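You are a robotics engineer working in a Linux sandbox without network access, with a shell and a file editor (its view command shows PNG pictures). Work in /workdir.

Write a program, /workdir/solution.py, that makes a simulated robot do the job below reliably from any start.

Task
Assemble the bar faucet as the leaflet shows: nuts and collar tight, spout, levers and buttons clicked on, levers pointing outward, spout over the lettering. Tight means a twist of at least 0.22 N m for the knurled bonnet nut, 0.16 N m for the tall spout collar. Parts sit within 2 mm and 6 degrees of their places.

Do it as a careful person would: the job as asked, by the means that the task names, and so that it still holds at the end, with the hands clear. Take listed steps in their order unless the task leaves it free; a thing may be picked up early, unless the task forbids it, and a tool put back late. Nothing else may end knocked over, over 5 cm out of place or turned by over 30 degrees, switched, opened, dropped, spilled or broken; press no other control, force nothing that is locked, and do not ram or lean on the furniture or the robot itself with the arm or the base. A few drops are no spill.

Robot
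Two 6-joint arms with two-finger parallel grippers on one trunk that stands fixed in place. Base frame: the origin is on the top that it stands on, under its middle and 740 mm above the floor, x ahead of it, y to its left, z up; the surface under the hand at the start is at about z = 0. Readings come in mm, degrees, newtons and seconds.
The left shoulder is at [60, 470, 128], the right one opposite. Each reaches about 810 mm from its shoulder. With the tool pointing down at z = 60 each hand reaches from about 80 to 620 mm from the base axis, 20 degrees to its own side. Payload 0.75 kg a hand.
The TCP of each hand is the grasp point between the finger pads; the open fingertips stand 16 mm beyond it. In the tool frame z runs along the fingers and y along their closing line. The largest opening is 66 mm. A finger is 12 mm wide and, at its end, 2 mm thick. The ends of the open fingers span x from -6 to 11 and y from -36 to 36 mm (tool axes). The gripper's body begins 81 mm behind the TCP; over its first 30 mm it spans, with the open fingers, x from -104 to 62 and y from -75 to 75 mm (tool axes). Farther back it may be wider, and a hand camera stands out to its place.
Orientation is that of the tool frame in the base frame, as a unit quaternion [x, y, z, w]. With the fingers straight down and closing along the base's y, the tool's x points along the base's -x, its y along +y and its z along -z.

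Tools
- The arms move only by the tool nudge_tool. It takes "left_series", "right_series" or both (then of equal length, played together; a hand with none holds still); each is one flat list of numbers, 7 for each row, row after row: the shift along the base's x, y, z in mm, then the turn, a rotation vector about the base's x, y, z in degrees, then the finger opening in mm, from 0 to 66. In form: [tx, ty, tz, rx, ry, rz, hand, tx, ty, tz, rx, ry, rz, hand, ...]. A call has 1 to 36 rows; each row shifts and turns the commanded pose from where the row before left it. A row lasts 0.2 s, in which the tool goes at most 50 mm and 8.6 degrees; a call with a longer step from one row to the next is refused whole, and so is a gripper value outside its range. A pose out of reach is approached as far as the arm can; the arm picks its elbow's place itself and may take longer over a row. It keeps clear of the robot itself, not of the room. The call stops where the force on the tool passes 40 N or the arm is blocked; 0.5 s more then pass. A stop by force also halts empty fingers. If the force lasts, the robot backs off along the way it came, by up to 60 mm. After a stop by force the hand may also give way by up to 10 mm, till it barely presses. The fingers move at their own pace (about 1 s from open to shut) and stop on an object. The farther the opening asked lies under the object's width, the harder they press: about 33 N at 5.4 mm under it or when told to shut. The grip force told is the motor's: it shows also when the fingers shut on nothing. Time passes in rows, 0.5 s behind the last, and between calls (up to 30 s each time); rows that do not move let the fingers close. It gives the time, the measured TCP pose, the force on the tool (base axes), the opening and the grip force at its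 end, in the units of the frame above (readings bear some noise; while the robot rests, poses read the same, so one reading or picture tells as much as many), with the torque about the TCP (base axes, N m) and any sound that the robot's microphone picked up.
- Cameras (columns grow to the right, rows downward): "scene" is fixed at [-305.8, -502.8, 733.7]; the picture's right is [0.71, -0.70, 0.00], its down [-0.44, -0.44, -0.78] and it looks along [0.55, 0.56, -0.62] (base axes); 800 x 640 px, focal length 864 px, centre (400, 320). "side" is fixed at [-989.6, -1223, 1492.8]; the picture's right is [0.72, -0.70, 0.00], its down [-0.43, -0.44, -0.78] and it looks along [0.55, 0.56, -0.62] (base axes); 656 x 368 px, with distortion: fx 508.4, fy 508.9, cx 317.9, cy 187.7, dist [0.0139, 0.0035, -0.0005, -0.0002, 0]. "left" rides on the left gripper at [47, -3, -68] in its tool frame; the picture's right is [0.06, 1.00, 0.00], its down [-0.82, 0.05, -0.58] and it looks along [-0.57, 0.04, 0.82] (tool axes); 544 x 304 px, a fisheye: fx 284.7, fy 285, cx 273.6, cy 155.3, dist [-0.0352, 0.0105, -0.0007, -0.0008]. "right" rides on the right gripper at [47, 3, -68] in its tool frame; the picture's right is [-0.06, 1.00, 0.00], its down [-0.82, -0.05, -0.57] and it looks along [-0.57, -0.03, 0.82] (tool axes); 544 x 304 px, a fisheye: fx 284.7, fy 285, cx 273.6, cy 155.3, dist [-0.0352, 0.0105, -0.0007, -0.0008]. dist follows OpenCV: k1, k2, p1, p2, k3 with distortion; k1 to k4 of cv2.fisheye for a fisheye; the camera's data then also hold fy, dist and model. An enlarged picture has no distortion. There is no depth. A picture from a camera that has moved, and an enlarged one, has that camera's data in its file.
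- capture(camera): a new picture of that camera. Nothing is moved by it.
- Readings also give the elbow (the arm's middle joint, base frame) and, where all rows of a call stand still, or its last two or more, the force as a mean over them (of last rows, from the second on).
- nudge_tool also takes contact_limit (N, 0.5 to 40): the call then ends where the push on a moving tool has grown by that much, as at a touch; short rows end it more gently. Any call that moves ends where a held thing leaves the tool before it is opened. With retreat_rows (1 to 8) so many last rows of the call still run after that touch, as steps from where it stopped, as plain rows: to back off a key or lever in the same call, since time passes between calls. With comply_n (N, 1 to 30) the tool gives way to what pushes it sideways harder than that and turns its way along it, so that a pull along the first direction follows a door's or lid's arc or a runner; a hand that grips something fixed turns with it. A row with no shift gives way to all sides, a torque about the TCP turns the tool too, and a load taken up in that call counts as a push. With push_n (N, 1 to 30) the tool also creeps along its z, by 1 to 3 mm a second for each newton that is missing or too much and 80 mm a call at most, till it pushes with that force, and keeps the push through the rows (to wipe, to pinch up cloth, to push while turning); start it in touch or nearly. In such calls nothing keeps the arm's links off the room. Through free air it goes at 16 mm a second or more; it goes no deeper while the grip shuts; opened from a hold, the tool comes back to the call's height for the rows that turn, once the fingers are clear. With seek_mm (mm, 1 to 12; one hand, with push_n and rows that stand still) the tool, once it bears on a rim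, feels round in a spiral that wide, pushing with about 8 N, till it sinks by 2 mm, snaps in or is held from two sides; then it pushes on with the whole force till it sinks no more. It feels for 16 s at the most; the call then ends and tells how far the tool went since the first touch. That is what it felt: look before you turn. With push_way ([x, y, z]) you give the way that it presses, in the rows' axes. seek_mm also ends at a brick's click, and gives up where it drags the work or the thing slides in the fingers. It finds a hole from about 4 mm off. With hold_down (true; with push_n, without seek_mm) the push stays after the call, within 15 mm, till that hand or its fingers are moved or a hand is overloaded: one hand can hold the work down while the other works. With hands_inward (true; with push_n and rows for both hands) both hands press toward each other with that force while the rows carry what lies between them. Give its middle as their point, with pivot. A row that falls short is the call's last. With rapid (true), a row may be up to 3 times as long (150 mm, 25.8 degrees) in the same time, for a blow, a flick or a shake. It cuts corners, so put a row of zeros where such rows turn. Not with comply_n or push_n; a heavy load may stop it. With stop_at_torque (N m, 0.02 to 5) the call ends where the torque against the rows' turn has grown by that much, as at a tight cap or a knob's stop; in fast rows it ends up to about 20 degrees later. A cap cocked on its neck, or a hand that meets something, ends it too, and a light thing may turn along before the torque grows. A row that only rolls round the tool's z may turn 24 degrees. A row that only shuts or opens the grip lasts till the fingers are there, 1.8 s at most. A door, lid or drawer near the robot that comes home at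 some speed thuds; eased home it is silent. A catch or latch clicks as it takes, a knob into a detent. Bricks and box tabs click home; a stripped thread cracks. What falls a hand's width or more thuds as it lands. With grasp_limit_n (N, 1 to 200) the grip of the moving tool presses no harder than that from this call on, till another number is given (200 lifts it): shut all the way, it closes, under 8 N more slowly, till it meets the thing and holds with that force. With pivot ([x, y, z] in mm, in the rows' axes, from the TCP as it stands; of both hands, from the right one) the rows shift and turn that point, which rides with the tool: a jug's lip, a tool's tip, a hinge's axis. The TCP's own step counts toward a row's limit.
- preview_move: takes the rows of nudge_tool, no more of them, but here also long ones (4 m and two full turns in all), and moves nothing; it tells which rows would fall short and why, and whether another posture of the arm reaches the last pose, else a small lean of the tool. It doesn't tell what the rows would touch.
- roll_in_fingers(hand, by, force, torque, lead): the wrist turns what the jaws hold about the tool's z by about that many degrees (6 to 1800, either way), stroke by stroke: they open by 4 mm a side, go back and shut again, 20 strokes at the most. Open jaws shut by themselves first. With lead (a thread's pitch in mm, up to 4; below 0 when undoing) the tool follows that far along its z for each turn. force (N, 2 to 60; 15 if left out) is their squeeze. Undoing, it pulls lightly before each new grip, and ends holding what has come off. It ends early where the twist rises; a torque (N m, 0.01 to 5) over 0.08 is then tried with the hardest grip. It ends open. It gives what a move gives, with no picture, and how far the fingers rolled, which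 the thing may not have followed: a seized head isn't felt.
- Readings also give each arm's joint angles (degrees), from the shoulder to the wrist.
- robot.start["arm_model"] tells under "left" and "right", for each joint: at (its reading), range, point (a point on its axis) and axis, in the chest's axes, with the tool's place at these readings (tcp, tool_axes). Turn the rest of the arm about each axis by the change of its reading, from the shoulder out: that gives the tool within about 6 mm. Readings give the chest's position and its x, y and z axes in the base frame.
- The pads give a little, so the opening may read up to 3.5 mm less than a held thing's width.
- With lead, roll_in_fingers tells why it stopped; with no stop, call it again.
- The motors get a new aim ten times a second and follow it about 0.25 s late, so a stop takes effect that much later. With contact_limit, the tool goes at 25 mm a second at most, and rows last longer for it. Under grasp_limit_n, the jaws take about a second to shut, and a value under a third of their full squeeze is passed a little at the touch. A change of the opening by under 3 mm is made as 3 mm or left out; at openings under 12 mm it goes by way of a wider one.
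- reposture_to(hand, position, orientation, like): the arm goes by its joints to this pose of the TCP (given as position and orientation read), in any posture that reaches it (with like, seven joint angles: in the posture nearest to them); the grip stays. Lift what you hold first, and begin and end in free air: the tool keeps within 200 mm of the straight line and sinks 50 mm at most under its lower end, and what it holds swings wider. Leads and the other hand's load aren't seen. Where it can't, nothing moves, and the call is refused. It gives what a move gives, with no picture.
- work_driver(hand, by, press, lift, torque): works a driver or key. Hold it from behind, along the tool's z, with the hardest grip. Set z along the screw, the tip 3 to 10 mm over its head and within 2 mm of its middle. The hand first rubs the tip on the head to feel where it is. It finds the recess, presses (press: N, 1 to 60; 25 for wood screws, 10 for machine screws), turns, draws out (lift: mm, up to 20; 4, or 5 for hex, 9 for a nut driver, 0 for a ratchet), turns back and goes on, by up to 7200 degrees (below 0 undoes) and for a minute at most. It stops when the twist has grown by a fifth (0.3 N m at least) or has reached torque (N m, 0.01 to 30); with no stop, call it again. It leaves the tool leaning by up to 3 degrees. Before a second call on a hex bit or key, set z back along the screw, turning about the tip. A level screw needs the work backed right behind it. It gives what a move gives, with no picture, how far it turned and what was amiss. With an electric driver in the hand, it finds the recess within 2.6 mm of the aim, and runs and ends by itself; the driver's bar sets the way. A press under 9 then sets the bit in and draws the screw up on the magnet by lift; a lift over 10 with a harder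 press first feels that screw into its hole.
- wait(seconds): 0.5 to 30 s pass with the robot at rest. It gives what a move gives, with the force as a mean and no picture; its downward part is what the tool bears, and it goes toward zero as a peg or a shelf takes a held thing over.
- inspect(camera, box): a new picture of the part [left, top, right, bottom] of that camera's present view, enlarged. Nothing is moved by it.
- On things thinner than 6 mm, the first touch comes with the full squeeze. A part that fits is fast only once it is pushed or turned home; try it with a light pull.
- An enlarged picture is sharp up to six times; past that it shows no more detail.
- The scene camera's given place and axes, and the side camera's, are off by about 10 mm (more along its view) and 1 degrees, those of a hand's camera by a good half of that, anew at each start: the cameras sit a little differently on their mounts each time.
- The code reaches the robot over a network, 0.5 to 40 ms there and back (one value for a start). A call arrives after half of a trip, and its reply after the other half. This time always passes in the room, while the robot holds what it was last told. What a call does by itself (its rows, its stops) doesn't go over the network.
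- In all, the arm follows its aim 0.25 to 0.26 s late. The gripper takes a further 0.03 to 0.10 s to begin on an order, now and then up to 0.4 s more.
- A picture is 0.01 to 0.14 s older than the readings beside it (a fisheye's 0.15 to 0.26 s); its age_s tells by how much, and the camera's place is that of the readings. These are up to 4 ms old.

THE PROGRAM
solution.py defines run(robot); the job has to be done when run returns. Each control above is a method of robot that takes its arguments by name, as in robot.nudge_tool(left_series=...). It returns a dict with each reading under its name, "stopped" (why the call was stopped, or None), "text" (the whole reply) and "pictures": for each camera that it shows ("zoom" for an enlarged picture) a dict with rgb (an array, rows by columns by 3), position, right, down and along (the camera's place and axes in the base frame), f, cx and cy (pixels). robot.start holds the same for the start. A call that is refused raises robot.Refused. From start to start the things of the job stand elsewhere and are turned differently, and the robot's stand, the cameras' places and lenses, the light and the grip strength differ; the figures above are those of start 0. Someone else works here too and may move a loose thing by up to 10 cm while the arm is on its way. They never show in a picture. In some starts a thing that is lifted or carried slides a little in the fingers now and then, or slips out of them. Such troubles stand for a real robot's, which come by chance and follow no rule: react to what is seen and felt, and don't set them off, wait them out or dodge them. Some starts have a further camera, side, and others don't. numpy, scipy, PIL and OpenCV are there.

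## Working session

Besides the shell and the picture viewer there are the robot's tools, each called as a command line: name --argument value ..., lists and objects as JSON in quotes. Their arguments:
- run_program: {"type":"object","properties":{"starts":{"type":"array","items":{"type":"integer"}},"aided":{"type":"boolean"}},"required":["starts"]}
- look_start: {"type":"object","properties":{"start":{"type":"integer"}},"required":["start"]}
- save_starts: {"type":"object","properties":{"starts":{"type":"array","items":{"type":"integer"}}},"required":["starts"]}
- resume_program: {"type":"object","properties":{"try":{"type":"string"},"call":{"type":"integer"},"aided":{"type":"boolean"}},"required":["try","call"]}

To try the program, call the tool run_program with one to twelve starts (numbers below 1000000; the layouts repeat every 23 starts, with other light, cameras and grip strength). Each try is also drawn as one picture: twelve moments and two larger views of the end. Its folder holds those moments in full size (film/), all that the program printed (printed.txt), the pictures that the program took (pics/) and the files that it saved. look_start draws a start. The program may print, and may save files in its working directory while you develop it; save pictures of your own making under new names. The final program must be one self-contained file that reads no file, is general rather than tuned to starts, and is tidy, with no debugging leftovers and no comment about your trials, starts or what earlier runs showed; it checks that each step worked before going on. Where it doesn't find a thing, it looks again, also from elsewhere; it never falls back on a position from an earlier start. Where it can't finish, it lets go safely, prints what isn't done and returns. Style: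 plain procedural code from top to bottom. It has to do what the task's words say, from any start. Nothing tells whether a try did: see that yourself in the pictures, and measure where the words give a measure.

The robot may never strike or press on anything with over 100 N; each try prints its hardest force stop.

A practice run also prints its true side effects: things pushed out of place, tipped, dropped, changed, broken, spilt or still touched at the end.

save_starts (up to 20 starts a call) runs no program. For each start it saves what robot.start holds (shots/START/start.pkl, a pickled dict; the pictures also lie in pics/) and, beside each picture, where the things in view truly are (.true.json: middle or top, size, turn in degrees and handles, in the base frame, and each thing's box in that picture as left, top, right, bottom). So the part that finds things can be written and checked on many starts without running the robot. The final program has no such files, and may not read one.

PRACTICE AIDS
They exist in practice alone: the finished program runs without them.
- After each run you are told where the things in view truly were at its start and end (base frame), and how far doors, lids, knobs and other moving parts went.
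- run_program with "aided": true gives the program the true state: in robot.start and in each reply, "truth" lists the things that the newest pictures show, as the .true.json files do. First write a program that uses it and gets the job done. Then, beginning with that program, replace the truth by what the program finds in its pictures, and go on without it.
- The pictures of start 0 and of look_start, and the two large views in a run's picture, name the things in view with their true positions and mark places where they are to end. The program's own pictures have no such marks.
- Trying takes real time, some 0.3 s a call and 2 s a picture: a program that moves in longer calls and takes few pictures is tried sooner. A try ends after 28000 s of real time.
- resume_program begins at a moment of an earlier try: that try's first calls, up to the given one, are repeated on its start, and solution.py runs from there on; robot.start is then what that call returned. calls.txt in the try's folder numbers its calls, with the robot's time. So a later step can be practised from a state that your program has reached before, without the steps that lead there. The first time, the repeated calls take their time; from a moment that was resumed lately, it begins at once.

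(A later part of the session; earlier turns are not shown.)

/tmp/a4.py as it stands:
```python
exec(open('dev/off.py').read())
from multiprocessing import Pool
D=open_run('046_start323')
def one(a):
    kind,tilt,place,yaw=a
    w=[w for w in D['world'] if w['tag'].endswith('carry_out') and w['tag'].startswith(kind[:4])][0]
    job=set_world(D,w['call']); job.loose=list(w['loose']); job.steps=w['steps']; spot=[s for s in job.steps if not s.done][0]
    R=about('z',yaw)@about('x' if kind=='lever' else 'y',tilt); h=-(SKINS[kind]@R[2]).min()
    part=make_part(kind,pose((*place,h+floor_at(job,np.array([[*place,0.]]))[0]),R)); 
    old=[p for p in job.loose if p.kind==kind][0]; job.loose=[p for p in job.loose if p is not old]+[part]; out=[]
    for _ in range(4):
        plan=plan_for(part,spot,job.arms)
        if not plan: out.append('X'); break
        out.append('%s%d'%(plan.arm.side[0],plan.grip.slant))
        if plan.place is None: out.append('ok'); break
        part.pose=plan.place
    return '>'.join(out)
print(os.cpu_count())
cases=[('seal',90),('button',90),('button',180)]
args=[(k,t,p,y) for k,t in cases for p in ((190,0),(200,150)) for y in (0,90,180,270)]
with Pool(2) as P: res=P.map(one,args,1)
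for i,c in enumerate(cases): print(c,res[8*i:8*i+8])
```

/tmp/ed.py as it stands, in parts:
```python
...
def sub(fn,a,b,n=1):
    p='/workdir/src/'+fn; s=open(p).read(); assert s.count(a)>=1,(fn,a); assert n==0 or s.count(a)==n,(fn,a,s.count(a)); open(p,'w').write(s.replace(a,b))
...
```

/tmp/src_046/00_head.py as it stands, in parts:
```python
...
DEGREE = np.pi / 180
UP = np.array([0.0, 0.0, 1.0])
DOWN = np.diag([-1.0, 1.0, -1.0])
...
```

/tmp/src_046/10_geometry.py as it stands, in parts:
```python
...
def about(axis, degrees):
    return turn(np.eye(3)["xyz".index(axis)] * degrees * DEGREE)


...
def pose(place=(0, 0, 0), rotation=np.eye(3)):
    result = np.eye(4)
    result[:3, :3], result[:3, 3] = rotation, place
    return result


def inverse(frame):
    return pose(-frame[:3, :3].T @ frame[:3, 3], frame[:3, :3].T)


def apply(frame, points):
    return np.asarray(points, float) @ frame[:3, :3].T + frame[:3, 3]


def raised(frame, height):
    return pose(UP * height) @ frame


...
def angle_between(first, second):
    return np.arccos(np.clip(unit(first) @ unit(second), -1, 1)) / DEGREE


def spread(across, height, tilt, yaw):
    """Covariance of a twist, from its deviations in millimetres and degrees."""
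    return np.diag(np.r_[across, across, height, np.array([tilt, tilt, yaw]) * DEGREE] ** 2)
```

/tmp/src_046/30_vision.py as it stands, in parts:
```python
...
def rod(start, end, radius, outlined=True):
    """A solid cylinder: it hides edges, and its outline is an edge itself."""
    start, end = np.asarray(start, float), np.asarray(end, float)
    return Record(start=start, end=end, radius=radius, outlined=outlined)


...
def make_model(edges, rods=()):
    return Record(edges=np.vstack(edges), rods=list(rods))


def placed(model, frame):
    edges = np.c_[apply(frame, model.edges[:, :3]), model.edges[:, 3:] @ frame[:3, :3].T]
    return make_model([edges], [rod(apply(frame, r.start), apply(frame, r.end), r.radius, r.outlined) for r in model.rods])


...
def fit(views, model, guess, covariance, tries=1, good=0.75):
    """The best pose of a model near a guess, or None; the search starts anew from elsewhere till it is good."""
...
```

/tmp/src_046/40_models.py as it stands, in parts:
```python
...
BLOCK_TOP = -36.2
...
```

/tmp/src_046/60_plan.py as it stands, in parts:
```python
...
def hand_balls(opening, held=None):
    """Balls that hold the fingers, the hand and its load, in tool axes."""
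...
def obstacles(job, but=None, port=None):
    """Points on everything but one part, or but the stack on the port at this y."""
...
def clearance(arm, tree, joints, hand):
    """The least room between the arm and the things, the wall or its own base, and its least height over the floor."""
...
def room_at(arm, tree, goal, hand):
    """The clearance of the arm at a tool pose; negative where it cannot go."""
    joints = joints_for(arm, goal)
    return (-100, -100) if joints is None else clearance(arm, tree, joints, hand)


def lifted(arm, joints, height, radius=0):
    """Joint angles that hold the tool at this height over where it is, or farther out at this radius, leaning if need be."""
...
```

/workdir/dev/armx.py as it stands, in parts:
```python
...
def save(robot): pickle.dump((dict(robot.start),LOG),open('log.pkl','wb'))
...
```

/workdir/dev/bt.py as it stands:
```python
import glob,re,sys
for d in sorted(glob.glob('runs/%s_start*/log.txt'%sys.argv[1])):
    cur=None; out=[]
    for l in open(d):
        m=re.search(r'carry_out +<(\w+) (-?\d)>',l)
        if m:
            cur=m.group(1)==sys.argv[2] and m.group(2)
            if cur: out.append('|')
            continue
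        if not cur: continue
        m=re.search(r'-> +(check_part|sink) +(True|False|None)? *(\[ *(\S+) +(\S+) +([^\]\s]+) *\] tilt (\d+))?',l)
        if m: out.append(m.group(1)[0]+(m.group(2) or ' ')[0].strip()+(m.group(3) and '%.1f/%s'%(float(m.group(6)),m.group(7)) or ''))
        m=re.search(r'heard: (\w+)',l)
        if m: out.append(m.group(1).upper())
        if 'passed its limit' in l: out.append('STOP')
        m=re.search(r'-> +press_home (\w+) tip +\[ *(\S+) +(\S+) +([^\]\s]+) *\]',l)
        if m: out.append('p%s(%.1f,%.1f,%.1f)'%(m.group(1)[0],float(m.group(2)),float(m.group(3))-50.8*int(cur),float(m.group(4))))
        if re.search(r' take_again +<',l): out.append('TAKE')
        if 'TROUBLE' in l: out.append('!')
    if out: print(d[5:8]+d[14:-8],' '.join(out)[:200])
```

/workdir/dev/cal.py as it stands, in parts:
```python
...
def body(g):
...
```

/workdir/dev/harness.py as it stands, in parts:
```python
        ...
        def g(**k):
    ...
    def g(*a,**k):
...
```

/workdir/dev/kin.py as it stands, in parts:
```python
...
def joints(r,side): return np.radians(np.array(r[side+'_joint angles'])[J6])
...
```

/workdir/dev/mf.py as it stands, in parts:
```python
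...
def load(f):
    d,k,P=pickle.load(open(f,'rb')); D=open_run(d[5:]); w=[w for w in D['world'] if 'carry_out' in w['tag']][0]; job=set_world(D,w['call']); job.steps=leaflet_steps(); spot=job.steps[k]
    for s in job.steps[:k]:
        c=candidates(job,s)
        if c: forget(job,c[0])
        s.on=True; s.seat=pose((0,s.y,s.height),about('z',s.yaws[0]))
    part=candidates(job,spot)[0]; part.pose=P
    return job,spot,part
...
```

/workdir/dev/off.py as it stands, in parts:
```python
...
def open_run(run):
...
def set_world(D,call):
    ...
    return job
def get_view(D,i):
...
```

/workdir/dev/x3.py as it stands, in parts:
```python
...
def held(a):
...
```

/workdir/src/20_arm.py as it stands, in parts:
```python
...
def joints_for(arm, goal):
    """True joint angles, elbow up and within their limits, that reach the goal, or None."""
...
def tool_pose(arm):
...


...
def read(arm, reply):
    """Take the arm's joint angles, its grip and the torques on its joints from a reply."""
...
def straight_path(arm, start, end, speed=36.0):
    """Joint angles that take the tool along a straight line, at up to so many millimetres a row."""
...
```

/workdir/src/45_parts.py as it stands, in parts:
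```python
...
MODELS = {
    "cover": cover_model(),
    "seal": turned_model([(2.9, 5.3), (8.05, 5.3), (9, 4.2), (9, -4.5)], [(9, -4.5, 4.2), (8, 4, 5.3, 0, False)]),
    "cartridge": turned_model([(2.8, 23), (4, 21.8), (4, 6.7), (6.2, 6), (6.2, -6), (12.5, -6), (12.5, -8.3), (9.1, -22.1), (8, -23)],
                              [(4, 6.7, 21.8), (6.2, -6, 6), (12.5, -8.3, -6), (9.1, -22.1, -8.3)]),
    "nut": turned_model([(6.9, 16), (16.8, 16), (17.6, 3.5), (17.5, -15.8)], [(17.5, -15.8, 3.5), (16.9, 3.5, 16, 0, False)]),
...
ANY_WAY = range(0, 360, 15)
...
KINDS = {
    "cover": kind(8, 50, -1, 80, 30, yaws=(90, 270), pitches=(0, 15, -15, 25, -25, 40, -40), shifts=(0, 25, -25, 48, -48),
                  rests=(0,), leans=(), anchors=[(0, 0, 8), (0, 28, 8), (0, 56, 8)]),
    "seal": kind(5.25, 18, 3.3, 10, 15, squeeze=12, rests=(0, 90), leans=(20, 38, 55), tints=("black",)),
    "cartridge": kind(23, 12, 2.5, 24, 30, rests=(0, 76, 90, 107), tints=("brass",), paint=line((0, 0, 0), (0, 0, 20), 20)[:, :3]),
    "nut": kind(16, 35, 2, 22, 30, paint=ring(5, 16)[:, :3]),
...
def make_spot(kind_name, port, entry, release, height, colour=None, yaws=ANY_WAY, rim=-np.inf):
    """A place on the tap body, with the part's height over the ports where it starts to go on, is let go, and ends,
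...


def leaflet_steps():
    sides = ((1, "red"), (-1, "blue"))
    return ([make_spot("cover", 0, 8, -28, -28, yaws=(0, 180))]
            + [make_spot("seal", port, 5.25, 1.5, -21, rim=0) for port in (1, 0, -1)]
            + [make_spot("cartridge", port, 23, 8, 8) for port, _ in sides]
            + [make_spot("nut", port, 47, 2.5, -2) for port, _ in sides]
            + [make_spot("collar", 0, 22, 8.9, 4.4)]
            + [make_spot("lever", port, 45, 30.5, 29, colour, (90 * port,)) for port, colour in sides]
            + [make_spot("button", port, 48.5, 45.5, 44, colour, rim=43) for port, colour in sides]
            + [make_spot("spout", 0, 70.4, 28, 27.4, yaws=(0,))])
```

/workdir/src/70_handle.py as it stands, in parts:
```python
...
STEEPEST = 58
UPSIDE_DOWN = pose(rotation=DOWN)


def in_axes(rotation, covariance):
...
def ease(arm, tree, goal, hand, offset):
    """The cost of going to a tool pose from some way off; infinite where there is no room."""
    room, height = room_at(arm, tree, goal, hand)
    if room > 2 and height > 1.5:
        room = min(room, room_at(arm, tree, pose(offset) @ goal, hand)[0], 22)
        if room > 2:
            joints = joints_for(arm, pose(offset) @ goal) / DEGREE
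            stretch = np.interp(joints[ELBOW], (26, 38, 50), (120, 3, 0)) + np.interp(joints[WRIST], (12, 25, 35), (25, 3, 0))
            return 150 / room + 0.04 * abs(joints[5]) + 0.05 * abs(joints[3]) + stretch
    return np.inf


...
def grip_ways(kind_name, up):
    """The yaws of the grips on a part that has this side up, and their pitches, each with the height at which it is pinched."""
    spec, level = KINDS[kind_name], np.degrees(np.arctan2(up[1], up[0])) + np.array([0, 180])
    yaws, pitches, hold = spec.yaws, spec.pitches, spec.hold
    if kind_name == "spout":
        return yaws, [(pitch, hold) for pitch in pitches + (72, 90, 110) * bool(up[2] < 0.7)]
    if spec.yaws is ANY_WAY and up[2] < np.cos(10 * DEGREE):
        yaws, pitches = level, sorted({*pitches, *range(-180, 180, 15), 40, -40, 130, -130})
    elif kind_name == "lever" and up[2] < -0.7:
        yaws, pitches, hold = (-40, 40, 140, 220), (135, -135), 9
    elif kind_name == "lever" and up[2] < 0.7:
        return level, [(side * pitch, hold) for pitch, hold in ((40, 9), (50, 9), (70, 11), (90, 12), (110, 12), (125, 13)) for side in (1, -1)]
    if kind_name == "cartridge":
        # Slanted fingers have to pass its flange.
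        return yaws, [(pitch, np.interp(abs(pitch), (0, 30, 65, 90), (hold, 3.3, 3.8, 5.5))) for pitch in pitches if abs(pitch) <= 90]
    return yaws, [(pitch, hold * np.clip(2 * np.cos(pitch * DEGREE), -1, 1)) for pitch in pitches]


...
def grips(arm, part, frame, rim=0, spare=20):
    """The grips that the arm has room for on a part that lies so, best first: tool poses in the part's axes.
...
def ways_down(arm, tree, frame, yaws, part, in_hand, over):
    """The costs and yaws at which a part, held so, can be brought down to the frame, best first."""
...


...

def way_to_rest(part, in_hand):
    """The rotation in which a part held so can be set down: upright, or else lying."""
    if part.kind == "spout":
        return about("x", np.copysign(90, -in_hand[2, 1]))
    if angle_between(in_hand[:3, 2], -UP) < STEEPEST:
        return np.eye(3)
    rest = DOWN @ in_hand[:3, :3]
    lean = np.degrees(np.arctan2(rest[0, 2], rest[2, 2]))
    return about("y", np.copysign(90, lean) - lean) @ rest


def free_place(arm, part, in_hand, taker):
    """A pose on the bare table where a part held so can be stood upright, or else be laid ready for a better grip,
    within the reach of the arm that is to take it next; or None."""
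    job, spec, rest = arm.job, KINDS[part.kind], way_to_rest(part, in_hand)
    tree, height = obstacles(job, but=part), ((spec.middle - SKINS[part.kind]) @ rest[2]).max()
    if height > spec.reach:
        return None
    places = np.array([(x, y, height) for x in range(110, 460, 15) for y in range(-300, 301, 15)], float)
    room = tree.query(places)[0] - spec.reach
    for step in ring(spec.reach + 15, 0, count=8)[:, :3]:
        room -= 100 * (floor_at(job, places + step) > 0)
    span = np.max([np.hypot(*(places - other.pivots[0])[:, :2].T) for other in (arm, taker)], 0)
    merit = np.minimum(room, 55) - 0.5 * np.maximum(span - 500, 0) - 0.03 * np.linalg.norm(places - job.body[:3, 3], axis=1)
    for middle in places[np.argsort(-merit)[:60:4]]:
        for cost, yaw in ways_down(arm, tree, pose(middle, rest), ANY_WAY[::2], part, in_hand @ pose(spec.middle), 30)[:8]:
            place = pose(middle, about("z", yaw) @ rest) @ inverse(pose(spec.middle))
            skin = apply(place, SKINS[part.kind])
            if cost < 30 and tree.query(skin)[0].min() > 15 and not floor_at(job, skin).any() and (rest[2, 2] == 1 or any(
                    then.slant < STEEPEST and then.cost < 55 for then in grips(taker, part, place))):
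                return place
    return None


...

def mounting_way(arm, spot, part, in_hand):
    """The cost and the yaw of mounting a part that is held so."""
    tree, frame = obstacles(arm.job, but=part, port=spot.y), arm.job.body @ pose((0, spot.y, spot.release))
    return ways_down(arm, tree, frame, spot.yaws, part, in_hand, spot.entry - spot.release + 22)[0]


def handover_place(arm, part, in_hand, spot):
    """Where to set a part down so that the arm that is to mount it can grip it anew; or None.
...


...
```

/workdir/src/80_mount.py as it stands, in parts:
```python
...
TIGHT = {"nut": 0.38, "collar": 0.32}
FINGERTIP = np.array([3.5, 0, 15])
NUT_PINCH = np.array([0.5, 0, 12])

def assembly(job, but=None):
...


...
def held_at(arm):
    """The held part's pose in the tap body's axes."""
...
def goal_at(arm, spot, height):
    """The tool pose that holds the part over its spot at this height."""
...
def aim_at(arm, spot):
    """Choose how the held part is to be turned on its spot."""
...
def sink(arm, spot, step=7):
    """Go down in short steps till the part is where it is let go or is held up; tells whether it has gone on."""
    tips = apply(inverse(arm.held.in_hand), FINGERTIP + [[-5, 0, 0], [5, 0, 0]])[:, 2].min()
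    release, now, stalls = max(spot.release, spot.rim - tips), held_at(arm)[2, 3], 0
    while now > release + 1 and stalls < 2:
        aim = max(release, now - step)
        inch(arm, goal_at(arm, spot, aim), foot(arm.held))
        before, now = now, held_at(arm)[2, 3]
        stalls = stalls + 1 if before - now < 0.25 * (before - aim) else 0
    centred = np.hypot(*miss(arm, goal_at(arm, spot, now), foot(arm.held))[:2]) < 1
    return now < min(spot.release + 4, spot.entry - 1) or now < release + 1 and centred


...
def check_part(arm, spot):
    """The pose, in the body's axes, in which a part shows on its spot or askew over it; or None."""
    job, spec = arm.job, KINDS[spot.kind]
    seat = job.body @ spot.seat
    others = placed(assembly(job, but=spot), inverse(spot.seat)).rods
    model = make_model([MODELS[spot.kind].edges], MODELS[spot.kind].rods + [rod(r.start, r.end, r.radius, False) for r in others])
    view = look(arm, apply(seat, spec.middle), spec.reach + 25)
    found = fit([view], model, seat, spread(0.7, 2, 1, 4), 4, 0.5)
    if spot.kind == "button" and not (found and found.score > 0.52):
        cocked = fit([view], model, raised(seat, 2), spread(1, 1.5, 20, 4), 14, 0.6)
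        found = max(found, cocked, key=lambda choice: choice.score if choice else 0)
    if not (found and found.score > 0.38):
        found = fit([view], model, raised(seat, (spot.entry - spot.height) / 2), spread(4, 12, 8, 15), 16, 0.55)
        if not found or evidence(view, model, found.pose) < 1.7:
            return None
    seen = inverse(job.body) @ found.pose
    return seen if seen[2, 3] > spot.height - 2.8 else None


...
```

```bash
cd /workdir && ./lg 047_start330 768 800 | grep -v -E "fit |sight_body|free_hand" | cut -c1-170; echo; ./lg 047_start333 300 350 | grep -v -E "fit |sight_body|free_hand" | cut -c1-170; echo;  ./lg 047_start331 1262 1290 | grep -v -E "sight_body|free_hand" | cut -c1-170; echo; ./lg 047_start331 1455 1490 | grep -v -E "sight_body|free_hand" | cut -c1-170
```

```text
#777 v287 -> take_hold w 27.0 tq [-0.4 -1.2 2.1 -0.1 0. -0.1]
#779 v288 -> sight_held True [3.1 0.1 11.1] z [-0. 0. -10.]
#779 v288 recover <lever -1>
#780 v288 regain_body left
#785 v290 put_away right
#787 v291 -> sight_held True [3.2 -0. 11.4] z [0.2 0.1 -10. ]
#787 v291 set_down right [233.3 -451.3 15.1] tilt 0 yaw -22
#790 v292 -> sight_held True [3.4 0.1 11.2] z [0.2 0. -10. ]
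#796 v292 carry_out <lever -1>
#796 v292 -> plan_for plan right cost 26 slant 0 place False cpu 1.2
#796 v292 examine right (blue lever [233.7 -451.1 15.1] tilt 0 yaw -22 m2.6)
#798 v293 -> identify at [233.7 -451.1] (blue lever [234.8 -451. 14.7] tilt 0 yaw -22 m3.4) cpu 1.2

#300 v174 -> identify at [465.3 109.7] ( seal [463.7 109.1 3.4] tilt 0 yaw 0 m2.7) cpu 1.0
#302 v176 -> examine ( seal [463.7 109.1 3.4] tilt 0 yaw 0 m2.7) cpu 2.3
#302 v176 -> plan_for plan left cost 26 slant 15 place False cpu 2.2
#302 v176 take_hold left ( seal [463.7 109.1 3.4] tilt 0 yaw 0 m2.7) grip [0.1 -0. 15.9] sl15 open 38
#312 v178 -> take_hold w 17.0 tq [-0.7 -2.4 -0.8 -0.2 0.4 -0.1]
#314 v179 -> sight_held True [0.8 0. 13.7] z [-2.3 -0.1 -9.7]
#314 v179 INJECT flip
#314 v179 put_away left
#315 v180 -> sight_held True [0.7 0. 13.8] z [-2.3 -0.2 -9.7]
#315 v180 TROUBLE there is no room to set down the seal @ carry_out/fetch/put_away
#315 v180 recover <seal -1>
#316 v180 regain_body right
#320 v182 put_away left
#322 v183 -> sight_held True [0.6 0. 14.1] z [-2.3 -0.2 -9.7]
#322 v183 TROUBLE there is no room to set down the seal @ recover/put_away
#322 v183 recover <seal -1>
#322 v183 regain_body right
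#325 v185 put_away left
#327 v186 -> sight_held True [0.6 0. 14.1] z [-2.3 -0.2 -9.7]
#327 v186 TROUBLE there is no room to set down the seal @ recover/put_away
#327 v186 recover <seal -1>
#327 v186 regain_body right
#330 v188 put_away left
#332 v189 -> sight_held True [0.6 0.1 14. ] z [-2.4 -0.1 -9.7]
#332 v189 TROUBLE there is no room to set down the seal @ recover/put_away
#332 v189 carry_out <seal -1>
#335 v191 -> sight_held True [0.7 0. 13.9] z [-2.3 -0.1 -9.7]
#337 v192 -> sight_held True [1.1 -0.1 13.2] z [-2.4 -0.1 -9.7]
#343 v192 -> bring_over [0. -50.7 3.7] tilt 0 yaw -30
#343 v192 -> sink True [0. -50.7 3.7] tilt 0 yaw -30 w 16.7 tq [0.6 -1.2 1.6 -0.1 -0.4 -0.1]
#345 v192 check <seal -1> left
#347 v194 -> check_seal [0. -50.8 -21. ] tilt 0 yaw -30
#347 v194 carry_out <cartridge 1>
#347 v194 -> plan_for plan left cost 14 slant 0 place False cpu 3.9
#347 v194 examine left ( cartridge [325.4 310.2 32.8] tilt 0 yaw -0 m2.8)
#349 v195 -> identify at [325.4 310.2] ( cartridge [325.5 309. 32.1] tilt 0 yaw -0 m2.5)

#1267 v460 !! stopped in row 5 (left hand): the force on the tool passed its limit at 40 N (the readings are from after the stop)
#1268 v460 -> press_home False tip [-0.2 50.3 50.4]
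#1270 v460 check <button 1> left
#1271 v461 fit asm 0.58 n764 moved [-1. 0.6 0.4 0. 0.2 -0. ]
#1272 v462 fit asm 0.73 n24 moved [-0.3 0.2 -1. 0. -0. -0. ]
#1272 v462 -> check_part [-0.3 51. 43. ] tilt 0 yaw 15
#1272 v462 turn_over <button 1> [-0.3 51. 43. ] tilt 0 yaw 15
#1272 v462 take_again <button 1> [-0.3 51. 43. ] tilt 0 yaw 15
#1272 v462 take_hold left (red button [315. 67.9 115.2] tilt 0 yaw 17 m4.0) grip [0.8 -3.2 17.3] sl0 open 36
#1274 v463 fit button 0.66 n35 moved [0.1 -0.1 0. -0.6 -0.5 0. ]
#1279 v464 fit button 0.56 n35 moved [0.2 -0.6 -0.6 -0.4 -0.9 0. ]
#1282 v464 TROUBLE the fingers missed the button @ carry_out/turn_over/take_again/take_hold/lose
#1282 v464 recover <button 1>
#1284 v464 regain_body left
#1287 v466 fit asm 0.62 n818 moved [0.2 0. -0.4 0.1 -0.1 0. ]
#1287 v466 carry_out <button 1>
#1287 v466 check <button 1> None
#1289 v467 fit asm 0.61 n638 moved [0.2 -0.3 0.2 -0.1 -0. 0. ]
#1290 v468 fit asm 0.73 n24 moved [-0.2 0.4 -0.5 -0.2 0.2 0. ]
#1290 v468 -> check_part [-0.2 51.2 43.5] tilt 0 yaw 15
#1290 v468 turn_over <button 1> [-0.2 51.2 43.5] tilt 0 yaw 15
#1290 v468 take_again <button 1> [-0.2 51.2 43.5] tilt 0 yaw 15
#1290 v468 take_hold left (red button [315.3 67.8 115.6] tilt 0 yaw 17 m4.0) grip [2.3 -2.3 17. ] sl0 open 36

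#1457 v520 -> sink False [0.6 -50.5 47.8] tilt 0 yaw 30 w 14.8 tq [-0.5 -5.2 -4.8 0.1 0.6 -0. ]
#1459 v520 check <button -1> right
#1460 v521 fit asm 0.59 n544 moved [-0.3 0.1 0.1 0.1 -0. -0. ]
#1461 v522 fit asm 0.54 n24 moved [-0.4 -0.5 -2.9 -0.2 -0.1 0. ]
#1461 v522 -> check_part None
#1463 v523 fit asm 0.57 n557 moved [-0.1 -0.3 0.5 0.2 -0.1 0.1]
#1464 v524 fit asm 0.40 n24 moved [-0.4 1.5 -1.8 -0.4 -0.3 -0. ]
#1464 v524 fit asm 0.73 n24 moved [0.1 0.2 -0.5 13.2 -14.2 0. ]
#1464 v524 -> check_part [0.1 -50.6 45.5] tilt 19 yaw 29
#1466 v525 fit asm 0.53 n754 moved [0.3 0.1 -0.7 -0.2 0.1 -0.1]
#1467 v526 fit asm 0.51 n24 moved [-0.5 -0.3 -2.3 0.1 -0.2 -0. ]
#1467 v526 fit asm 0.80 n22 moved [0.3 -0.2 -0.4 10.5 -14.5 -0.2]
#1467 v526 -> check_part [0.3 -51. 45.6] tilt 18 yaw 30
#1467 v526 take_again <button -1> [0.3 -51. 45.6] tilt 18 yaw 30
#1467 v526 take_hold right (blue button [319.3 -34.2 117.4] tilt 18 yaw 31 m4.0) grip [3.7 0.3 16.7] sl0 open 36
#1469 v527 fit button 0.65 n32 moved [-0.1 0.2 0. 0.7 0.6 1.2]
#1473 v528 fit button 0.57 n35 moved [0.1 0. -0.8 0.5 -0.4 0.1]
#1478 v528 TROUBLE the fingers missed the button @ carry_out/take_again/take_hold/lose
#1478 v528 recover <button -1>
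#1480 v528 regain_body right
#1483 v530 fit asm 0.55 n848 moved [-0.5 -0.1 -0.3 0. 0.1 0.2]
#1483 v530 carry_out <button -1>
#1483 v530 check <button -1> None
#1485 v531 fit asm 0.57 n546 moved [0.2 0.3 1.1 0.1 -0.2 -0.1]
#1486 v532 fit asm 0.77 n24 moved [1.2 0.7 1.1 -0.5 0.4 0. ]
#1486 v532 -> check_part [1.2 -50.1 45.1] tilt 1 yaw 30
#1486 v532 click_on <button -1>
#1486 v532 stand_over <button -1> [3.5 0. 15. ] 51 0
#1488 v533 fit asm 0.57 n513 moved [0.4 -0.2 -0.7 -0.1 0.1 -0. ]
```

```bash
cd /workdir && python dev/bt.py 047 button | sed 's/\[:200\]//' >/dev/null; sed -i 's/\[:200\]/[:int(sys.argv[3]) if len(sys.argv)>3 else 200]/' dev/bt.py; python dev/bt.py 047 button 900 | tail -2; ./lg 047_start333 1125 1200 | grep -v -E "sight_body|free_hand|fit asm.* n[0-9][0-9][0-9]" | cut -c1-150 | head -60
```

```text
047332 | sF48.6/0 c44.8/1 SNAP pT(-0.2,-0.8,50.4) c43.2/0 | sT45.1/0 c43.7/0 STOP pF(-1.2,-1.9,49.5) c43.6/0 STOP pF(-0.1,-0.7,49.9) c43.8/0 TAKE ! | ! | ! | cN cN ! | sT45.1/0 c43.6/0 STOP pF(-0.9,-0.1,50.2) c43.8/0 STOP pF(-0.9,-1.0,50.2) c43.8/0 TAKE ! | sT45.7/0 c44.7/0 SNAP pT(-0.5,0.8,50.1) c43.7/0
047333 | sT46.3/1 c44.6/16 c45.6/17 c41.8/0 STOP pF(1.8,-2.1,54.3) c42.6/1 pF(-0.5,0.3,52.0) c42.6/1 TAKE ! | ! | sT44.4/1 c42.4/1 STOP pF(0.4,-0.4,51.8) c42.5/0 STOP pF(-0.5,0.1,51.9) c42.4/1 TAKE ! | ! | sT45.2/1 c42.5/1 pF(1.3,-0.9,53.9) c42.4/0 STOP pF(1.7,-1.0,53.9) c42.4/0 TAKE ! | sT46.1/1 c43.3/0 SNAP pT(0.4,0.6,52.0) c42.6/0 | sT45.5/1 c44.7/0 SNAP pT(7.0,-2.6,52.3) c44.0/0
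#1125 v445 fit button 0.80 n17 moved [-0.1 0.3 0.5 0.6 0.2 -0. ]
#1125 v445 -> sight_held True [1.9 -0. 12.8] z [-0.2 -0. -10. ]
#1126 v445 -> bring_over [0.6 50.9 51.5] tilt 1 yaw 150
#1127 v445 -> sink True [0.2 51.4 46.3] tilt 1 yaw 150 w 14.6 tq [-0.1 -1.8 -1.4 -0.1 0.4 -0. ]
#1129 v445 check <button 1> left
#1131 v447 fit asm 0.40 n24 moved [-0.4 -0.3 0.8 0.1 -0.2 -0. ]
#1131 v447 fit asm 0.66 n24 moved [-0. -0.1 -1.4 13.8 -7.4 -0. ]
#1131 v447 -> check_part [-0. 50.7 44.6] tilt 16 yaw 150
#1134 v449 fit asm 0.42 n24 moved [-0.2 -0.5 0.8 0.1 -0.2 -0. ]
#1134 v449 fit asm 0.67 n24 moved [-0.2 0. -0.4 15.4 -7.7 -0.1]
#1134 v449 -> check_part [-0.2 50.8 45.6] tilt 17 yaw 150
#1137 v451 fit asm 0.58 n24 moved [0.4 -0.4 -2.2 -0.2 0.1 0. ]
#1137 v451 -> check_part [0.4 50.5 41.8] tilt 0 yaw 150
#1137 v451 click_on <button 1>
#1137 v451 stand_over <button 1> [3.5 0. 15. ] 51 0
#1147 v452 !! stopped in row 5 (left hand): the force on the tool passed its limit at 40 N (the readings are from after the stop)
#1148 v452 -> press_home False tip [1.8 48.7 54.3]
#1150 v452 check <button 1> left
#1152 v454 fit asm 0.63 n24 moved [0.3 -0.1 -1.4 0.4 0.5 -0. ]
#1152 v454 -> check_part [0.3 50.7 42.6] tilt 1 yaw 150
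#1152 v454 click_on <button 1>
#1152 v454 stand_over <button 1> [3.5 0. 15. ] 51 0
#1164 v455 -> press_home False tip [-0.5 51.1 52. ]
#1166 v455 check <button 1> left
#1168 v457 fit asm 0.61 n24 moved [0.1 -0.1 -1.4 0.4 0.3 -0. ]
#1168 v457 -> check_part [0.1 50.7 42.6] tilt 1 yaw 150
#1168 v457 turn_over <button 1> [0.1 50.7 42.6] tilt 1 yaw 150
#1168 v457 take_again <button 1> [0.1 50.7 42.6] tilt 1 yaw 150
#1168 v457 take_hold left (red button [324. 65.4 114.4] tilt 1 yaw 150 m4.0) grip [-2.8 1.6 18. ] sl0 open 36
#1170 v458 fit button 0.61 n35 moved [-0. -0.3 0.5 0.4 0.8 0. ]
#1173 v459 fit button 0.59 n35 moved [0. -0.2 0. -0.5 -0.3 0. ]
#1176 v459 -> take_hold w 14.6 tq [0.1 -1.6 -0.4 -0.1 -0.1 -0. ]
#1178 v460 fit button 0.73 n20 moved [0.3 -0.5 -1.6 -0.5 -0.7 0.1]
#1178 v460 -> sight_held True [1.6 0. 18. ] z [0.2 -0.1 -10. ]
#1178 v460 put_away left
#1179 v461 fit button 0.71 n20 moved [0. 0. -0. 0. -0.2 0. ]
#1179 v461 -> sight_held True [1.6 0.1 18.1] z [0.3 -0.1 -10. ]
#1179 v461 set_down left [200. 15. 4.7] tilt 0 yaw 150
#1181 v462 fit button 0.72 n21 moved [-0.1 0.2 0.5 -0.1 -0.3 0. ]
#1181 v462 -> sight_held True [1.8 0. 17.6] z [0.3 -0.1 -10. ]
#1188 v462 TROUBLE the button does not click that way up @ carry_out/turn_over
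#1188 v462 recover <button 1>
#1189 v462 regain_body left
#1192 v464 carry_out <button 1>
#1192 v464 -> plan_for plan right cost -1 slant 130 place [110. 60. 8.] tilt 90 yaw -94 cpu 2.6
#1192 v464 examine right (red button [199.1 14.8 4.7] tilt 180 yaw -30 m4.0)
#1195 v465 -> identify at [199.1 14.8] (red button [199.2 16.2 4.4] tilt 180 yaw -30 m2.2)
#1197 v467 -> examine (red button [199.2 16.2 4.4] tilt 180 yaw -30 m2.2) cpu 1.9
#1197 v467 -> plan_for None cpu 5.7
#1197 v467 -> plan_for None cpu 6.5
#1197 v467 TROUBLE there is no room to grip the button @ carry_out/fetch/fetch/lose
#1197 v467 recover <button 1>
#1198 v467 regain_body right
```

```bash
cd /workdir && cat > /tmp/a6.py <<'E'
exec(open('dev/off.py').read())
# 331: why no room to mount the cover
D=open_run('047_start331'); job=set_world(D,171); arm=job.arms[0]; spot=job.steps[0]
part=[p for p in job.loose if p.kind=='cover'][0]; job.loose.remove(part)
for z in (6.1,8,9,10,11):
  for x in (3.3,4.1):
    G=grips(arm,part,part.pose)[0]; ih=inverse(G.pose); ih[:3,3]=(x,0.1,z)
    tree=obstacles(job,port=0); goal=job.body@pose((0,0,spot.release))@inverse(ih)
    print(z,x,mounting_way(arm,spot,part,ih),np.round(room_at(arm,tree,goal,hand_balls(62)),1))
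# 333: why no room to set the seal down
D=open_run('047_start333'); job=set_world(D,315); arm=job.arms[0]; part=arm.held; print(part.in_hand)
rest=way_to_rest(part,part.in_hand); tree=obstacles(job); hand=hand_balls(30)
print(np.round(room_at(arm,tree,pose((200,200,5.3))@inverse(part.in_hand),hand),1))
E
python /tmp/a6.py
```

```text
6.1 3.3 (inf, 0) [19.4 -0.7]
6.1 4.1 (inf, 0) [20.1 -0.7]
8 3.3 (inf, 0) [20.   1.2]
8 4.1 (inf, 0) [20.7  1.2]
9 3.3 (np.float64(8.753037468054488), 180) [20.3  2.2]
9 4.1 (np.float64(9.019595456107728), 180) [21.   2.2]
10 3.3 (np.float64(8.59457954121093), 180) [20.7  3.2]
10 4.1 (np.float64(8.844130406710272), 180) [21.4  3.2]
11 3.3 (np.float64(8.428537220531453), 180) [21.1  4.2]
11 4.1 (np.float64(8.66109263095324), 180) [21.8  4.2]
[[-0.85  0.48 -0.23  0.72]
 [ 0.5   0.87 -0.02  0.  ]
 [ 0.2  -0.13 -0.97 13.79]
 [ 0.    0.    0.    1.  ]]
[50.  2.]
```

```bash
cd /workdir && cat > /tmp/a7.py <<'E'
exec(open('dev/off.py').read())
res=[]
for d in sorted(glob.glob('runs/04[0467]_start*')):
    D=open_run(d[5:])
    for i,e in enumerate(D['views']):
        if not(e['tag'].startswith('butt') and e['tag'].endswith('check_part')): continue
        job=set_world(D,e['call']); v=get_view(D,i); job.body=e['body']
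        port=1 if e['tag'].startswith('butt1') else -1
        spot=[s for s in job.steps if s.kind=='button' and s.y*port>0][0]; spot.seat=pose((0,spot.y,spot.height)); seat=job.body@spot.seat
        others = placed(assembly(job, but=spot), inverse(spot.seat)).rods
        model = make_model([MODELS[spot.kind].edges], MODELS[spot.kind].rods + [rod(r.start, r.end, r.radius, False) for r in others])
        a=fit([v], model, seat, spread(0.7, 2, 1, 4), 4, 0.5); b=fit([v], model, raised(seat, 2), spread(1, 1.5, 20, 4), 14, 0.6)
        if a and b: res.append((a.score,(inverse(job.body)@a.pose)[2,3],b.score,angle_between(b.pose[:3,2],UP),(inverse(job.body)@b.pose)[2,3],int(d[-3:].strip('t')),i))
res=np.array(res); np.save('/tmp/but.npy',res); print(len(res))
k=res[:,0]>0.52; print('upright by first',k.sum(),'tilted fit tilt pct',np.percentile(res[k,3],[50,90,97]))
print(res[k&(res[:,3]>7)])
print(res[k&(res[:,0]<0.64)])
E
python /tmp/a7.py
```

```text
162
upright by first 129 tilted fit tilt pct [ 2.87  8.43 28.65]
[[  0.61  42.26   0.67   7.41  44.6   31.   342.  ]
 [  0.7   43.68   0.71  28.07  45.52  48.   301.  ]
 [  0.57  43.7    0.9   14.16  45.98 322.   348.  ]
 [  0.74  44.91   0.76  31.71  46.46 323.   326.  ]
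 [  0.73  43.49   0.61  20.03  46.18 324.   322.  ]
 [  0.79  40.54   0.64  10.77  42.94 327.   308.  ]
 [  0.79  40.61   0.67  32.35  44.64 327.   310.  ]
 [  0.52  41.46   0.78  21.46  45.92 331.   521.  ]
 [  0.57  44.95   0.86   8.88  45.63 332.   327.  ]
 [  0.64  43.76   0.68  27.91  46.53 332.   370.  ]
 [  0.81  40.77   0.69  39.93  43.58 332.   484.  ]
 [  0.8   40.59   0.62  32.41  44.69 332.   486.  ]
 [  0.56  42.15   0.8   19.26  45.93 333.   450.  ]
 [  0.64  42.4    0.67   8.32  45.73 333.   456.  ]
 [  0.66  42.42   0.7   26.93  46.5  333.   486.  ]]
[[  0.61  42.26   0.67   7.41  44.6   31.   342.  ]
 [  0.64  44.02   0.7    2.84  45.49  36.   333.  ]
 [  0.64  44.43   0.72   3.34  45.4   48.   282.  ]
 [  0.57  43.7    0.9   14.16  45.98 322.   348.  ]
 [  0.63  43.66   0.64   2.19  44.9  324.   353.  ]
 [  0.52  41.46   0.78  21.46  45.92 331.   521.  ]
 [  0.61  43.6    0.65   3.1   45.09 331.   534.  ]
 [  0.57  44.95   0.86   8.88  45.63 332.   327.  ]
 [  0.56  42.15   0.8   19.26  45.93 333.   450.  ]
 [  0.64  42.48   0.68   4.64  44.9  333.   489.  ]]
```

```bash
cd /workdir && cat > /tmp/a3.py <<'E'
exec(open('dev/off.py').read())
D=open_run('047_start333'); w=[w for w in D['world'] if w['call']==1197 and w['tag'].endswith('plan_for')][0]
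job=set_world(D,w['call']); job.loose=list(w['loose']); spot=[s for s in job.steps if not s.done][0]
part=[p for p in job.loose if p.kind=='button' and p.colour==spot.colour][0]; print(part.pose)
for arm in job.arms:
  G=grips(arm,part,part.pose); print([(round(g.cost),g.slant) for g in G],[handover_place(arm,part,inverse(g.pose),spot) is not None for g in G[:8]])
D=open_run('047_start330'); job=set_world(D,778); arm=job.arms[1]; spot=[s for s in job.steps if not s.done][0]
part=[p for p in job.loose if p.kind=='lever'][0]; job.loose.remove(part); read(arm,[m for m in D['move'] if m['call']<=779][-1]['reply'])
f=[f for f in D['fits'] if f['views']==[287]][-1]; part.in_hand=inverse(tool_pose(arm))@f['found'].pose; arm.held=part; arm.opening=0
aim_at(arm,spot); end=joints_for(arm,goal_at(arm,spot,spot.entry+22)); start=arm.joints+arm.offsets; print(start/DEGREE,end/DEGREE)
tree,hand=obstacles(job),hand_balls(arm.width,part)
for height, radius in product((0, 170,  250, 290), (0, 330)):
    stops = [start, lifted(arm, start, height, radius), lifted(arm, end, height, radius), end]
    legs = [straight_path(arm, first, second) if abs(first - second).max() > 0.01 else [] for first, second in zip(stops, stops[1:])]
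    print(height,radius,[[round(min(clearance(arm,tree,j,hand))) for j in leg] for leg in legs])
E
python /tmp/a3.py
```

```text
[[  0.87  -0.5    0.   199.18]
 [ -0.5   -0.87  -0.01  16.19]
 [  0.01   0.    -1.     4.36]
 [  0.     0.     0.     1.  ]]
[(133, 150), (134, 165), (137, 165), (137, 150), (138, 180), (139, 165), (140, 165), (143, 180), (145, 130), (147, 150), (149, 135), (174, 150)] [False, False, False, False, False, False, False, False]
[(135, 165), (136, 165), (137, 150), (138, 165), (139, 180), (142, 165), (142, 180), (142, 150), (161, 150), (167, 150)] [False, False, False, False, False, False, False, False]
[   7.14  -18.25  151.48   -0.04   46.58 -170.57] [ 61.12  16.85  82.36   0.1   80.77 -52.58]
0 0 [[], [2, 4, 8, 8, 3, 5, -8, -15, -1, 19, 42, 50, 50, 50, 41, 29, 19, 16, 20, 23, 25], []]
0 330 [[], [2, 4, 8, 8, 3, 5, -8, -15, -1, 19, 42, 50, 50, 50, 41, 29, 19, 16, 20, 23, 25], []]
170 0 [[], [2, 5, 9, 8, 4, 5, -7, -14, -3, 18, 36, 50, 50, 50, 49, 39, 33, 35, 39, 42, 43], [25]]
170 330 [[], [2, 5, 9, 8, 4, 5, -7, -14, -3, 18, 36, 50, 50, 50, 49, 39, 33, 35, 39, 42, 43], [25]]
250 0 [[], [3, 6, 12, 9, 6, 4, -1, -14, 0, 11, 35, 50, 50, 50, 50, 50, 50, 50, 50, 50, 50], [50, 50, 38, 25]]
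250 330 [[], [3, 6, 12, 9, 6, 4, -1, -14, 0, 11, 35, 50, 50, 50, 50, 50, 50, 50, 50, 50, 50], [50, 50, 38, 25]]
290 0 [[], [3, 7, 14, 10, 6, 3, -1, -12, 1, 13, 34, 50, 50, 50, 50, 50, 50, 50, 50, 50, 50], [50, 50, 50, 50, 33, 25]]
290 330 [[], [3, 7, 14, 10, 6, 3, -1, -12, 1, 13, 34, 50, 50, 50, 50, 50, 50, 50, 50, 50, 50], [50, 50, 50, 50, 33, 25]]
```

```bash
cd /workdir && cat > /tmp/e4.py <<'E'
exec(open('dev/ed.py').read())
sub('80_mount.py','''    if spot.kind == "button" and not (found and found.score > 0.52):
        cocked = fit([view], model, raised(seat, 2), spread(1, 1.5, 20, 4), 14, 0.6)
        found = max(found, cocked, key=lambda choice: choice.score if choice else 0)
''','''    if spot.kind == "button":
        cocked = fit([view], model, raised(seat, 2), spread(1, 1.5, 20, 4), 14, 0.6)
        if cocked and (not found or cocked.score > found.score + 0.11):
            found = cocked
''')
sub('70_handle.py','''    if spec.yaws is ANY_WAY and up[2] < np.cos(10 * DEGREE):
''','''    if spec.yaws is ANY_WAY and up[2] < -np.cos(10 * DEGREE):
        yaws, pitches = ANY_WAY[::2], (130, -130, 150, -150)
    elif spec.yaws is ANY_WAY and up[2] < np.cos(10 * DEGREE):
''')
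sub('70_handle.py','''            return 150 / room + 0.04 * abs(joints[5]) + 0.05 * abs(joints[3]) + stretch
''','''            return 150 / room + np.interp(abs(joints[5]), (0, 158, 170), (0, 6.3, 25)) + 0.05 * abs(joints[3]) + stretch
''')
# fingertips
sub('80_mount.py','''FINGERTIP = np.array([3.5, 0, 15])
''','')
sub('70_handle.py','''UPSIDE_DOWN = pose(rotation=DOWN)
''','''UPSIDE_DOWN = pose(rotation=DOWN)
FINGERTIP = np.array([3.5, 0, 15])
''')
sub('70_handle.py','''def way_to_rest(''','''def fingertips(in_hand):
    """The corners of the fingertips in the axes of a part that is held so."""
    return apply(inverse(in_hand), FINGERTIP + [[-5, 0, 0], [5, 0, 0]])


def way_to_rest(''')
sub('70_handle.py','''    if height > spec.reach:
        return None
''','''    if height > spec.reach:
        return None
    height = np.clip(((spec.middle - fingertips(in_hand)) @ rest[2]).max() + 2.5, height, height + 3)
''')
sub('70_handle.py','''def mounting_way(arm, spot, part, in_hand):
    """The cost and the yaw of mounting a part that is held so."""
    tree, frame = obstacles(arm.job, but=part, port=spot.y), arm.job.body @ pose((0, spot.y, spot.release))
    return ways_down(arm, tree, frame, spot.yaws, part, in_hand, spot.entry - spot.release + 22)[0]
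''','''def release_height(spot, in_hand):
    """Where a part that is held so is let go on its spot: higher where the fingertips would meet the rim."""
    return max(spot.release, spot.rim - fingertips(in_hand)[:, 2].min())


def mounting_way(arm, spot, part, in_hand):
    """The cost and the yaw of mounting a part that is held so."""
    tree, height = obstacles(arm.job, but=part, port=spot.y), release_height(spot, in_hand)
    return ways_down(arm, tree, arm.job.body @ pose((0, spot.y, height)), spot.yaws, part, in_hand, spot.entry - height + 22)[0]
''')
sub('80_mount.py','''    tips = apply(inverse(arm.held.in_hand), FINGERTIP + [[-5, 0, 0], [5, 0, 0]])[:, 2].min()
    release, now, stalls = max(spot.release, spot.rim - tips), held_at(arm)[2, 3], 0
''','''    release, now, stalls = release_height(spot, arm.held.in_hand), held_at(arm)[2, 3], 0
''')
sub('45_parts.py','''make_spot("cover", 0, 8, -28, -28, yaws=(0, 180))''','''make_spot("cover", 0, 8, -28, -28, yaws=(0, 180), rim=BLOCK_TOP + 2)''')
E
python /tmp/e4.py; sed -i "s/^cases=.*/cases=[('seal',90),('button',90),('button',180),('nut',180),('collar',180)]/" /tmp/a4.py; time python /tmp/a4.py; python /tmp/a6.py; python - <<'E'
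import pickle
s=pickle.load(open('/workdir/shots/0/start.pkl','rb')); print(s['arm_model']['left']['range'])
E
```

```text
2
('seal', 90) ['l105>r40>l0>ok', 'l40>l0>ok', 'l60>l40>l0>ok', 'r90>l40>l0>ok', 'l75>r40>l0>ok', 'X', 'l40>l0>ok', 'X']
('button', 90) ['r75>l40>l0>ok', 'l40>l0>ok', 'l60>r40>l0>ok', 'r40>l0>ok', 'l75>r40>l0>ok', 'l130>l40>l0>ok', 'l40>l0>ok', 'l40>l0>ok']
('button', 180) ['X', 'X', 'X', 'X', 'l130>l40>l0>ok', 'l130>l40>l0>ok', 'l130>l40>l0>ok', 'l130>l40>l0>ok']
('nut', 180) ['r150>l40>l0>ok', 'r150>l40>l0>ok', 'r150>l40>l0>ok', 'r150>l40>l0>ok', 'l150>l40>l0>ok', 'l150>l40>l0>ok', 'l150>l40>l0>ok', 'l150>l40>l0>ok']
('collar', 180) ['r130>r45>ok', 'r130>r45>ok', 'r130>r45>ok', 'r130>r45>ok', 'l130>r35>ok', 'l130>r35>ok', 'l130>r35>ok', 'l130>r35>ok']
6.1 3.3 (inf, 0) [19.4 -0.7]
6.1 4.1 (inf, 0) [20.1 -0.7]
8 3.3 (inf, 0) [20.   1.2]
8 4.1 (inf, 0) [20.7  1.2]
9 3.3 (np.float64(8.74936227341463), 180) [20.3  2.2]
9 4.1 (np.float64(9.015925576814329), 180) [21.   2.2]
10 3.3 (np.float64(8.590904339069041), 180) [20.7  3.2]
10 4.1 (np.float64(8.84046051991045), 180) [21.4  3.2]
11 3.3 (np.float64(8.424862010863267), 180) [21.1  4.2]
11 4.1 (np.float64(8.657422736622294), 180) [21.8  4.2]
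[[-0.85  0.48 -0.23  0.72]
 [ 0.5   0.87 -0.02  0.  ]
 [ 0.2  -0.13 -0.97 13.79]
 [ 0.    0.    0.    1.  ]]
[50.  2.]
[[-175.0, 175.0], [-104.0, 70.0], [0.0, 0.0], [2.0, 178.0], [-175.0, 175.0], [-105.0, 126.0], [-175.0, 175.0]]
real	1m14.123s
user	2m26.292s
sys	0m0.072s
```

```bash
cd /workdir && cat > /tmp/a3.py <<'E'
exec(open('dev/off.py').read())
D=open_run('047_start333'); w=[w for w in D['world'] if w['call']==1197 and w['tag'].endswith('plan_for')][0]
job=set_world(D,w['call']); job.loose=list(w['loose']); spot=[s for s in job.steps if not s.done][0]
part=[p for p in job.loose if p.kind=='button' and p.colour==spot.colour][0]
for xy in ((199,16),(190,0),(170,-60),(200,150)):
 part.pose[:2,3]=xy
 for arm in job.arms:
  G=grips(arm,part,part.pose); print(xy,arm.side,[(round(g.cost),g.slant,handover_place(arm,part,inverse(g.pose),spot) is not None) for g in G[:8]])
part.pose[:2,3]=(190,0); arm=job.arms[0]; tree=obstacles(job,but=part); hand=hand_balls(36)
for yaw in range(0,360,15):
    goal=pose((190,0,8.2),about('z',yaw)@about('y',50)@DOWN)@pose(-KINDS['button'].pinch); j=joints_for(arm,goal)
    print(yaw,np.round(room_at(arm,tree,goal,hand)),None if j is None else np.round(j/DEGREE), '%.0f'%ease(arm,tree,goal,hand,UP*38))
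E
python /tmp/a3.py
```

```text
(199, 16) left [(130, 130, True), (130, 150, False), (133, 150, False), (133, 150, False), (133, 150, False), (134, 150, False), (134, 150, False), (134, 150, False)]
(199, 16) right [(129, 130, True), (131, 150, False), (131, 150, False), (132, 150, False), (132, 150, False), (133, 150, False), (134, 150, False), (136, 150, False)]
(190, 0) left [(131, 150, False), (132, 150, False), (132, 150, False), (133, 150, False), (134, 150, False), (134, 150, False), (134, 150, False), (135, 150, False)]
(190, 0) right [(132, 150, False), (132, 150, False), (132, 150, False), (133, 150, False), (134, 150, False), (134, 150, False), (134, 150, False), (135, 150, False)]
(170, -60) left [(129, 130, True), (130, 150, False), (130, 150, False), (132, 150, False), (133, 150, False), (133, 150, False), (136, 150, False), (137, 150, False)]
(170, -60) right [(129, 150, False), (133, 150, False), (133, 150, False), (133, 150, False), (133, 150, False), (134, 150, False), (134, 150, False), (134, 150, False)]
(200, 150) left [(129, 130, True), (130, 130, True), (130, 150, False), (133, 150, False), (133, 150, False), (134, 150, False), (134, 150, False), (134, 150, False)]
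(200, 150) right [(130, 150, False), (133, 150, False), (135, 150, False), (136, 130, True), (137, 150, False), (151, 130, True)]
0 [-30. -53.] [57. 55. 56. 41. 99. 52.] inf
15 [-27. -53.] [55. 47. 73. 46. 85. 55.] inf
30 [-35. -53.] [54. 40. 87. 54. 71. 58.] inf
45 [-16. -53.] [54. 34. 99. 63. 58. 59.] inf
60 [-15. -17.] [ 56.  28. 110.  75.  45.  58.] inf
75 [  4. -27.] [ 60.  24. 118.  93.  33.  53.] inf
90 [  9. -17.] [ 66.  21. 124. 123.  22.  39.] inf
105 [-100 -100] None inf
120 [ 28. -17.] [  80.   21.  124. -130.   20.  -35.] inf
135 [ 10. -17.] [ 87.  23. 119. -97.  31. -52.] inf
150 [  4. -17.] [ 91.  27. 111. -78.  43. -57.] inf
165 [-28. -17.] [ 93.  33. 101. -65.  56. -59.] inf
180 [-37. -17.] [ 93.  39.  89. -55.  69. -58.] inf
195 [-28. -17.] [ 92.  46.  75. -48.  82. -56.] inf
210 [  4. -17.] [ 91.  54.  59. -42.  96. -53.] inf
225 [ 10. -17.] [ 88.  64.  39. -37. 112. -50.] inf
240 [-100 -100] None inf
255 [-100 -100] None inf
270 [-100 -100] None inf
285 [-100 -100] None inf
300 [-100 -100] None inf
315 [-100 -100] None inf
330 [-100 -100] None inf
345 [-31. -53.] [ 60.  66.  35.  37. 115.  50.] inf
```

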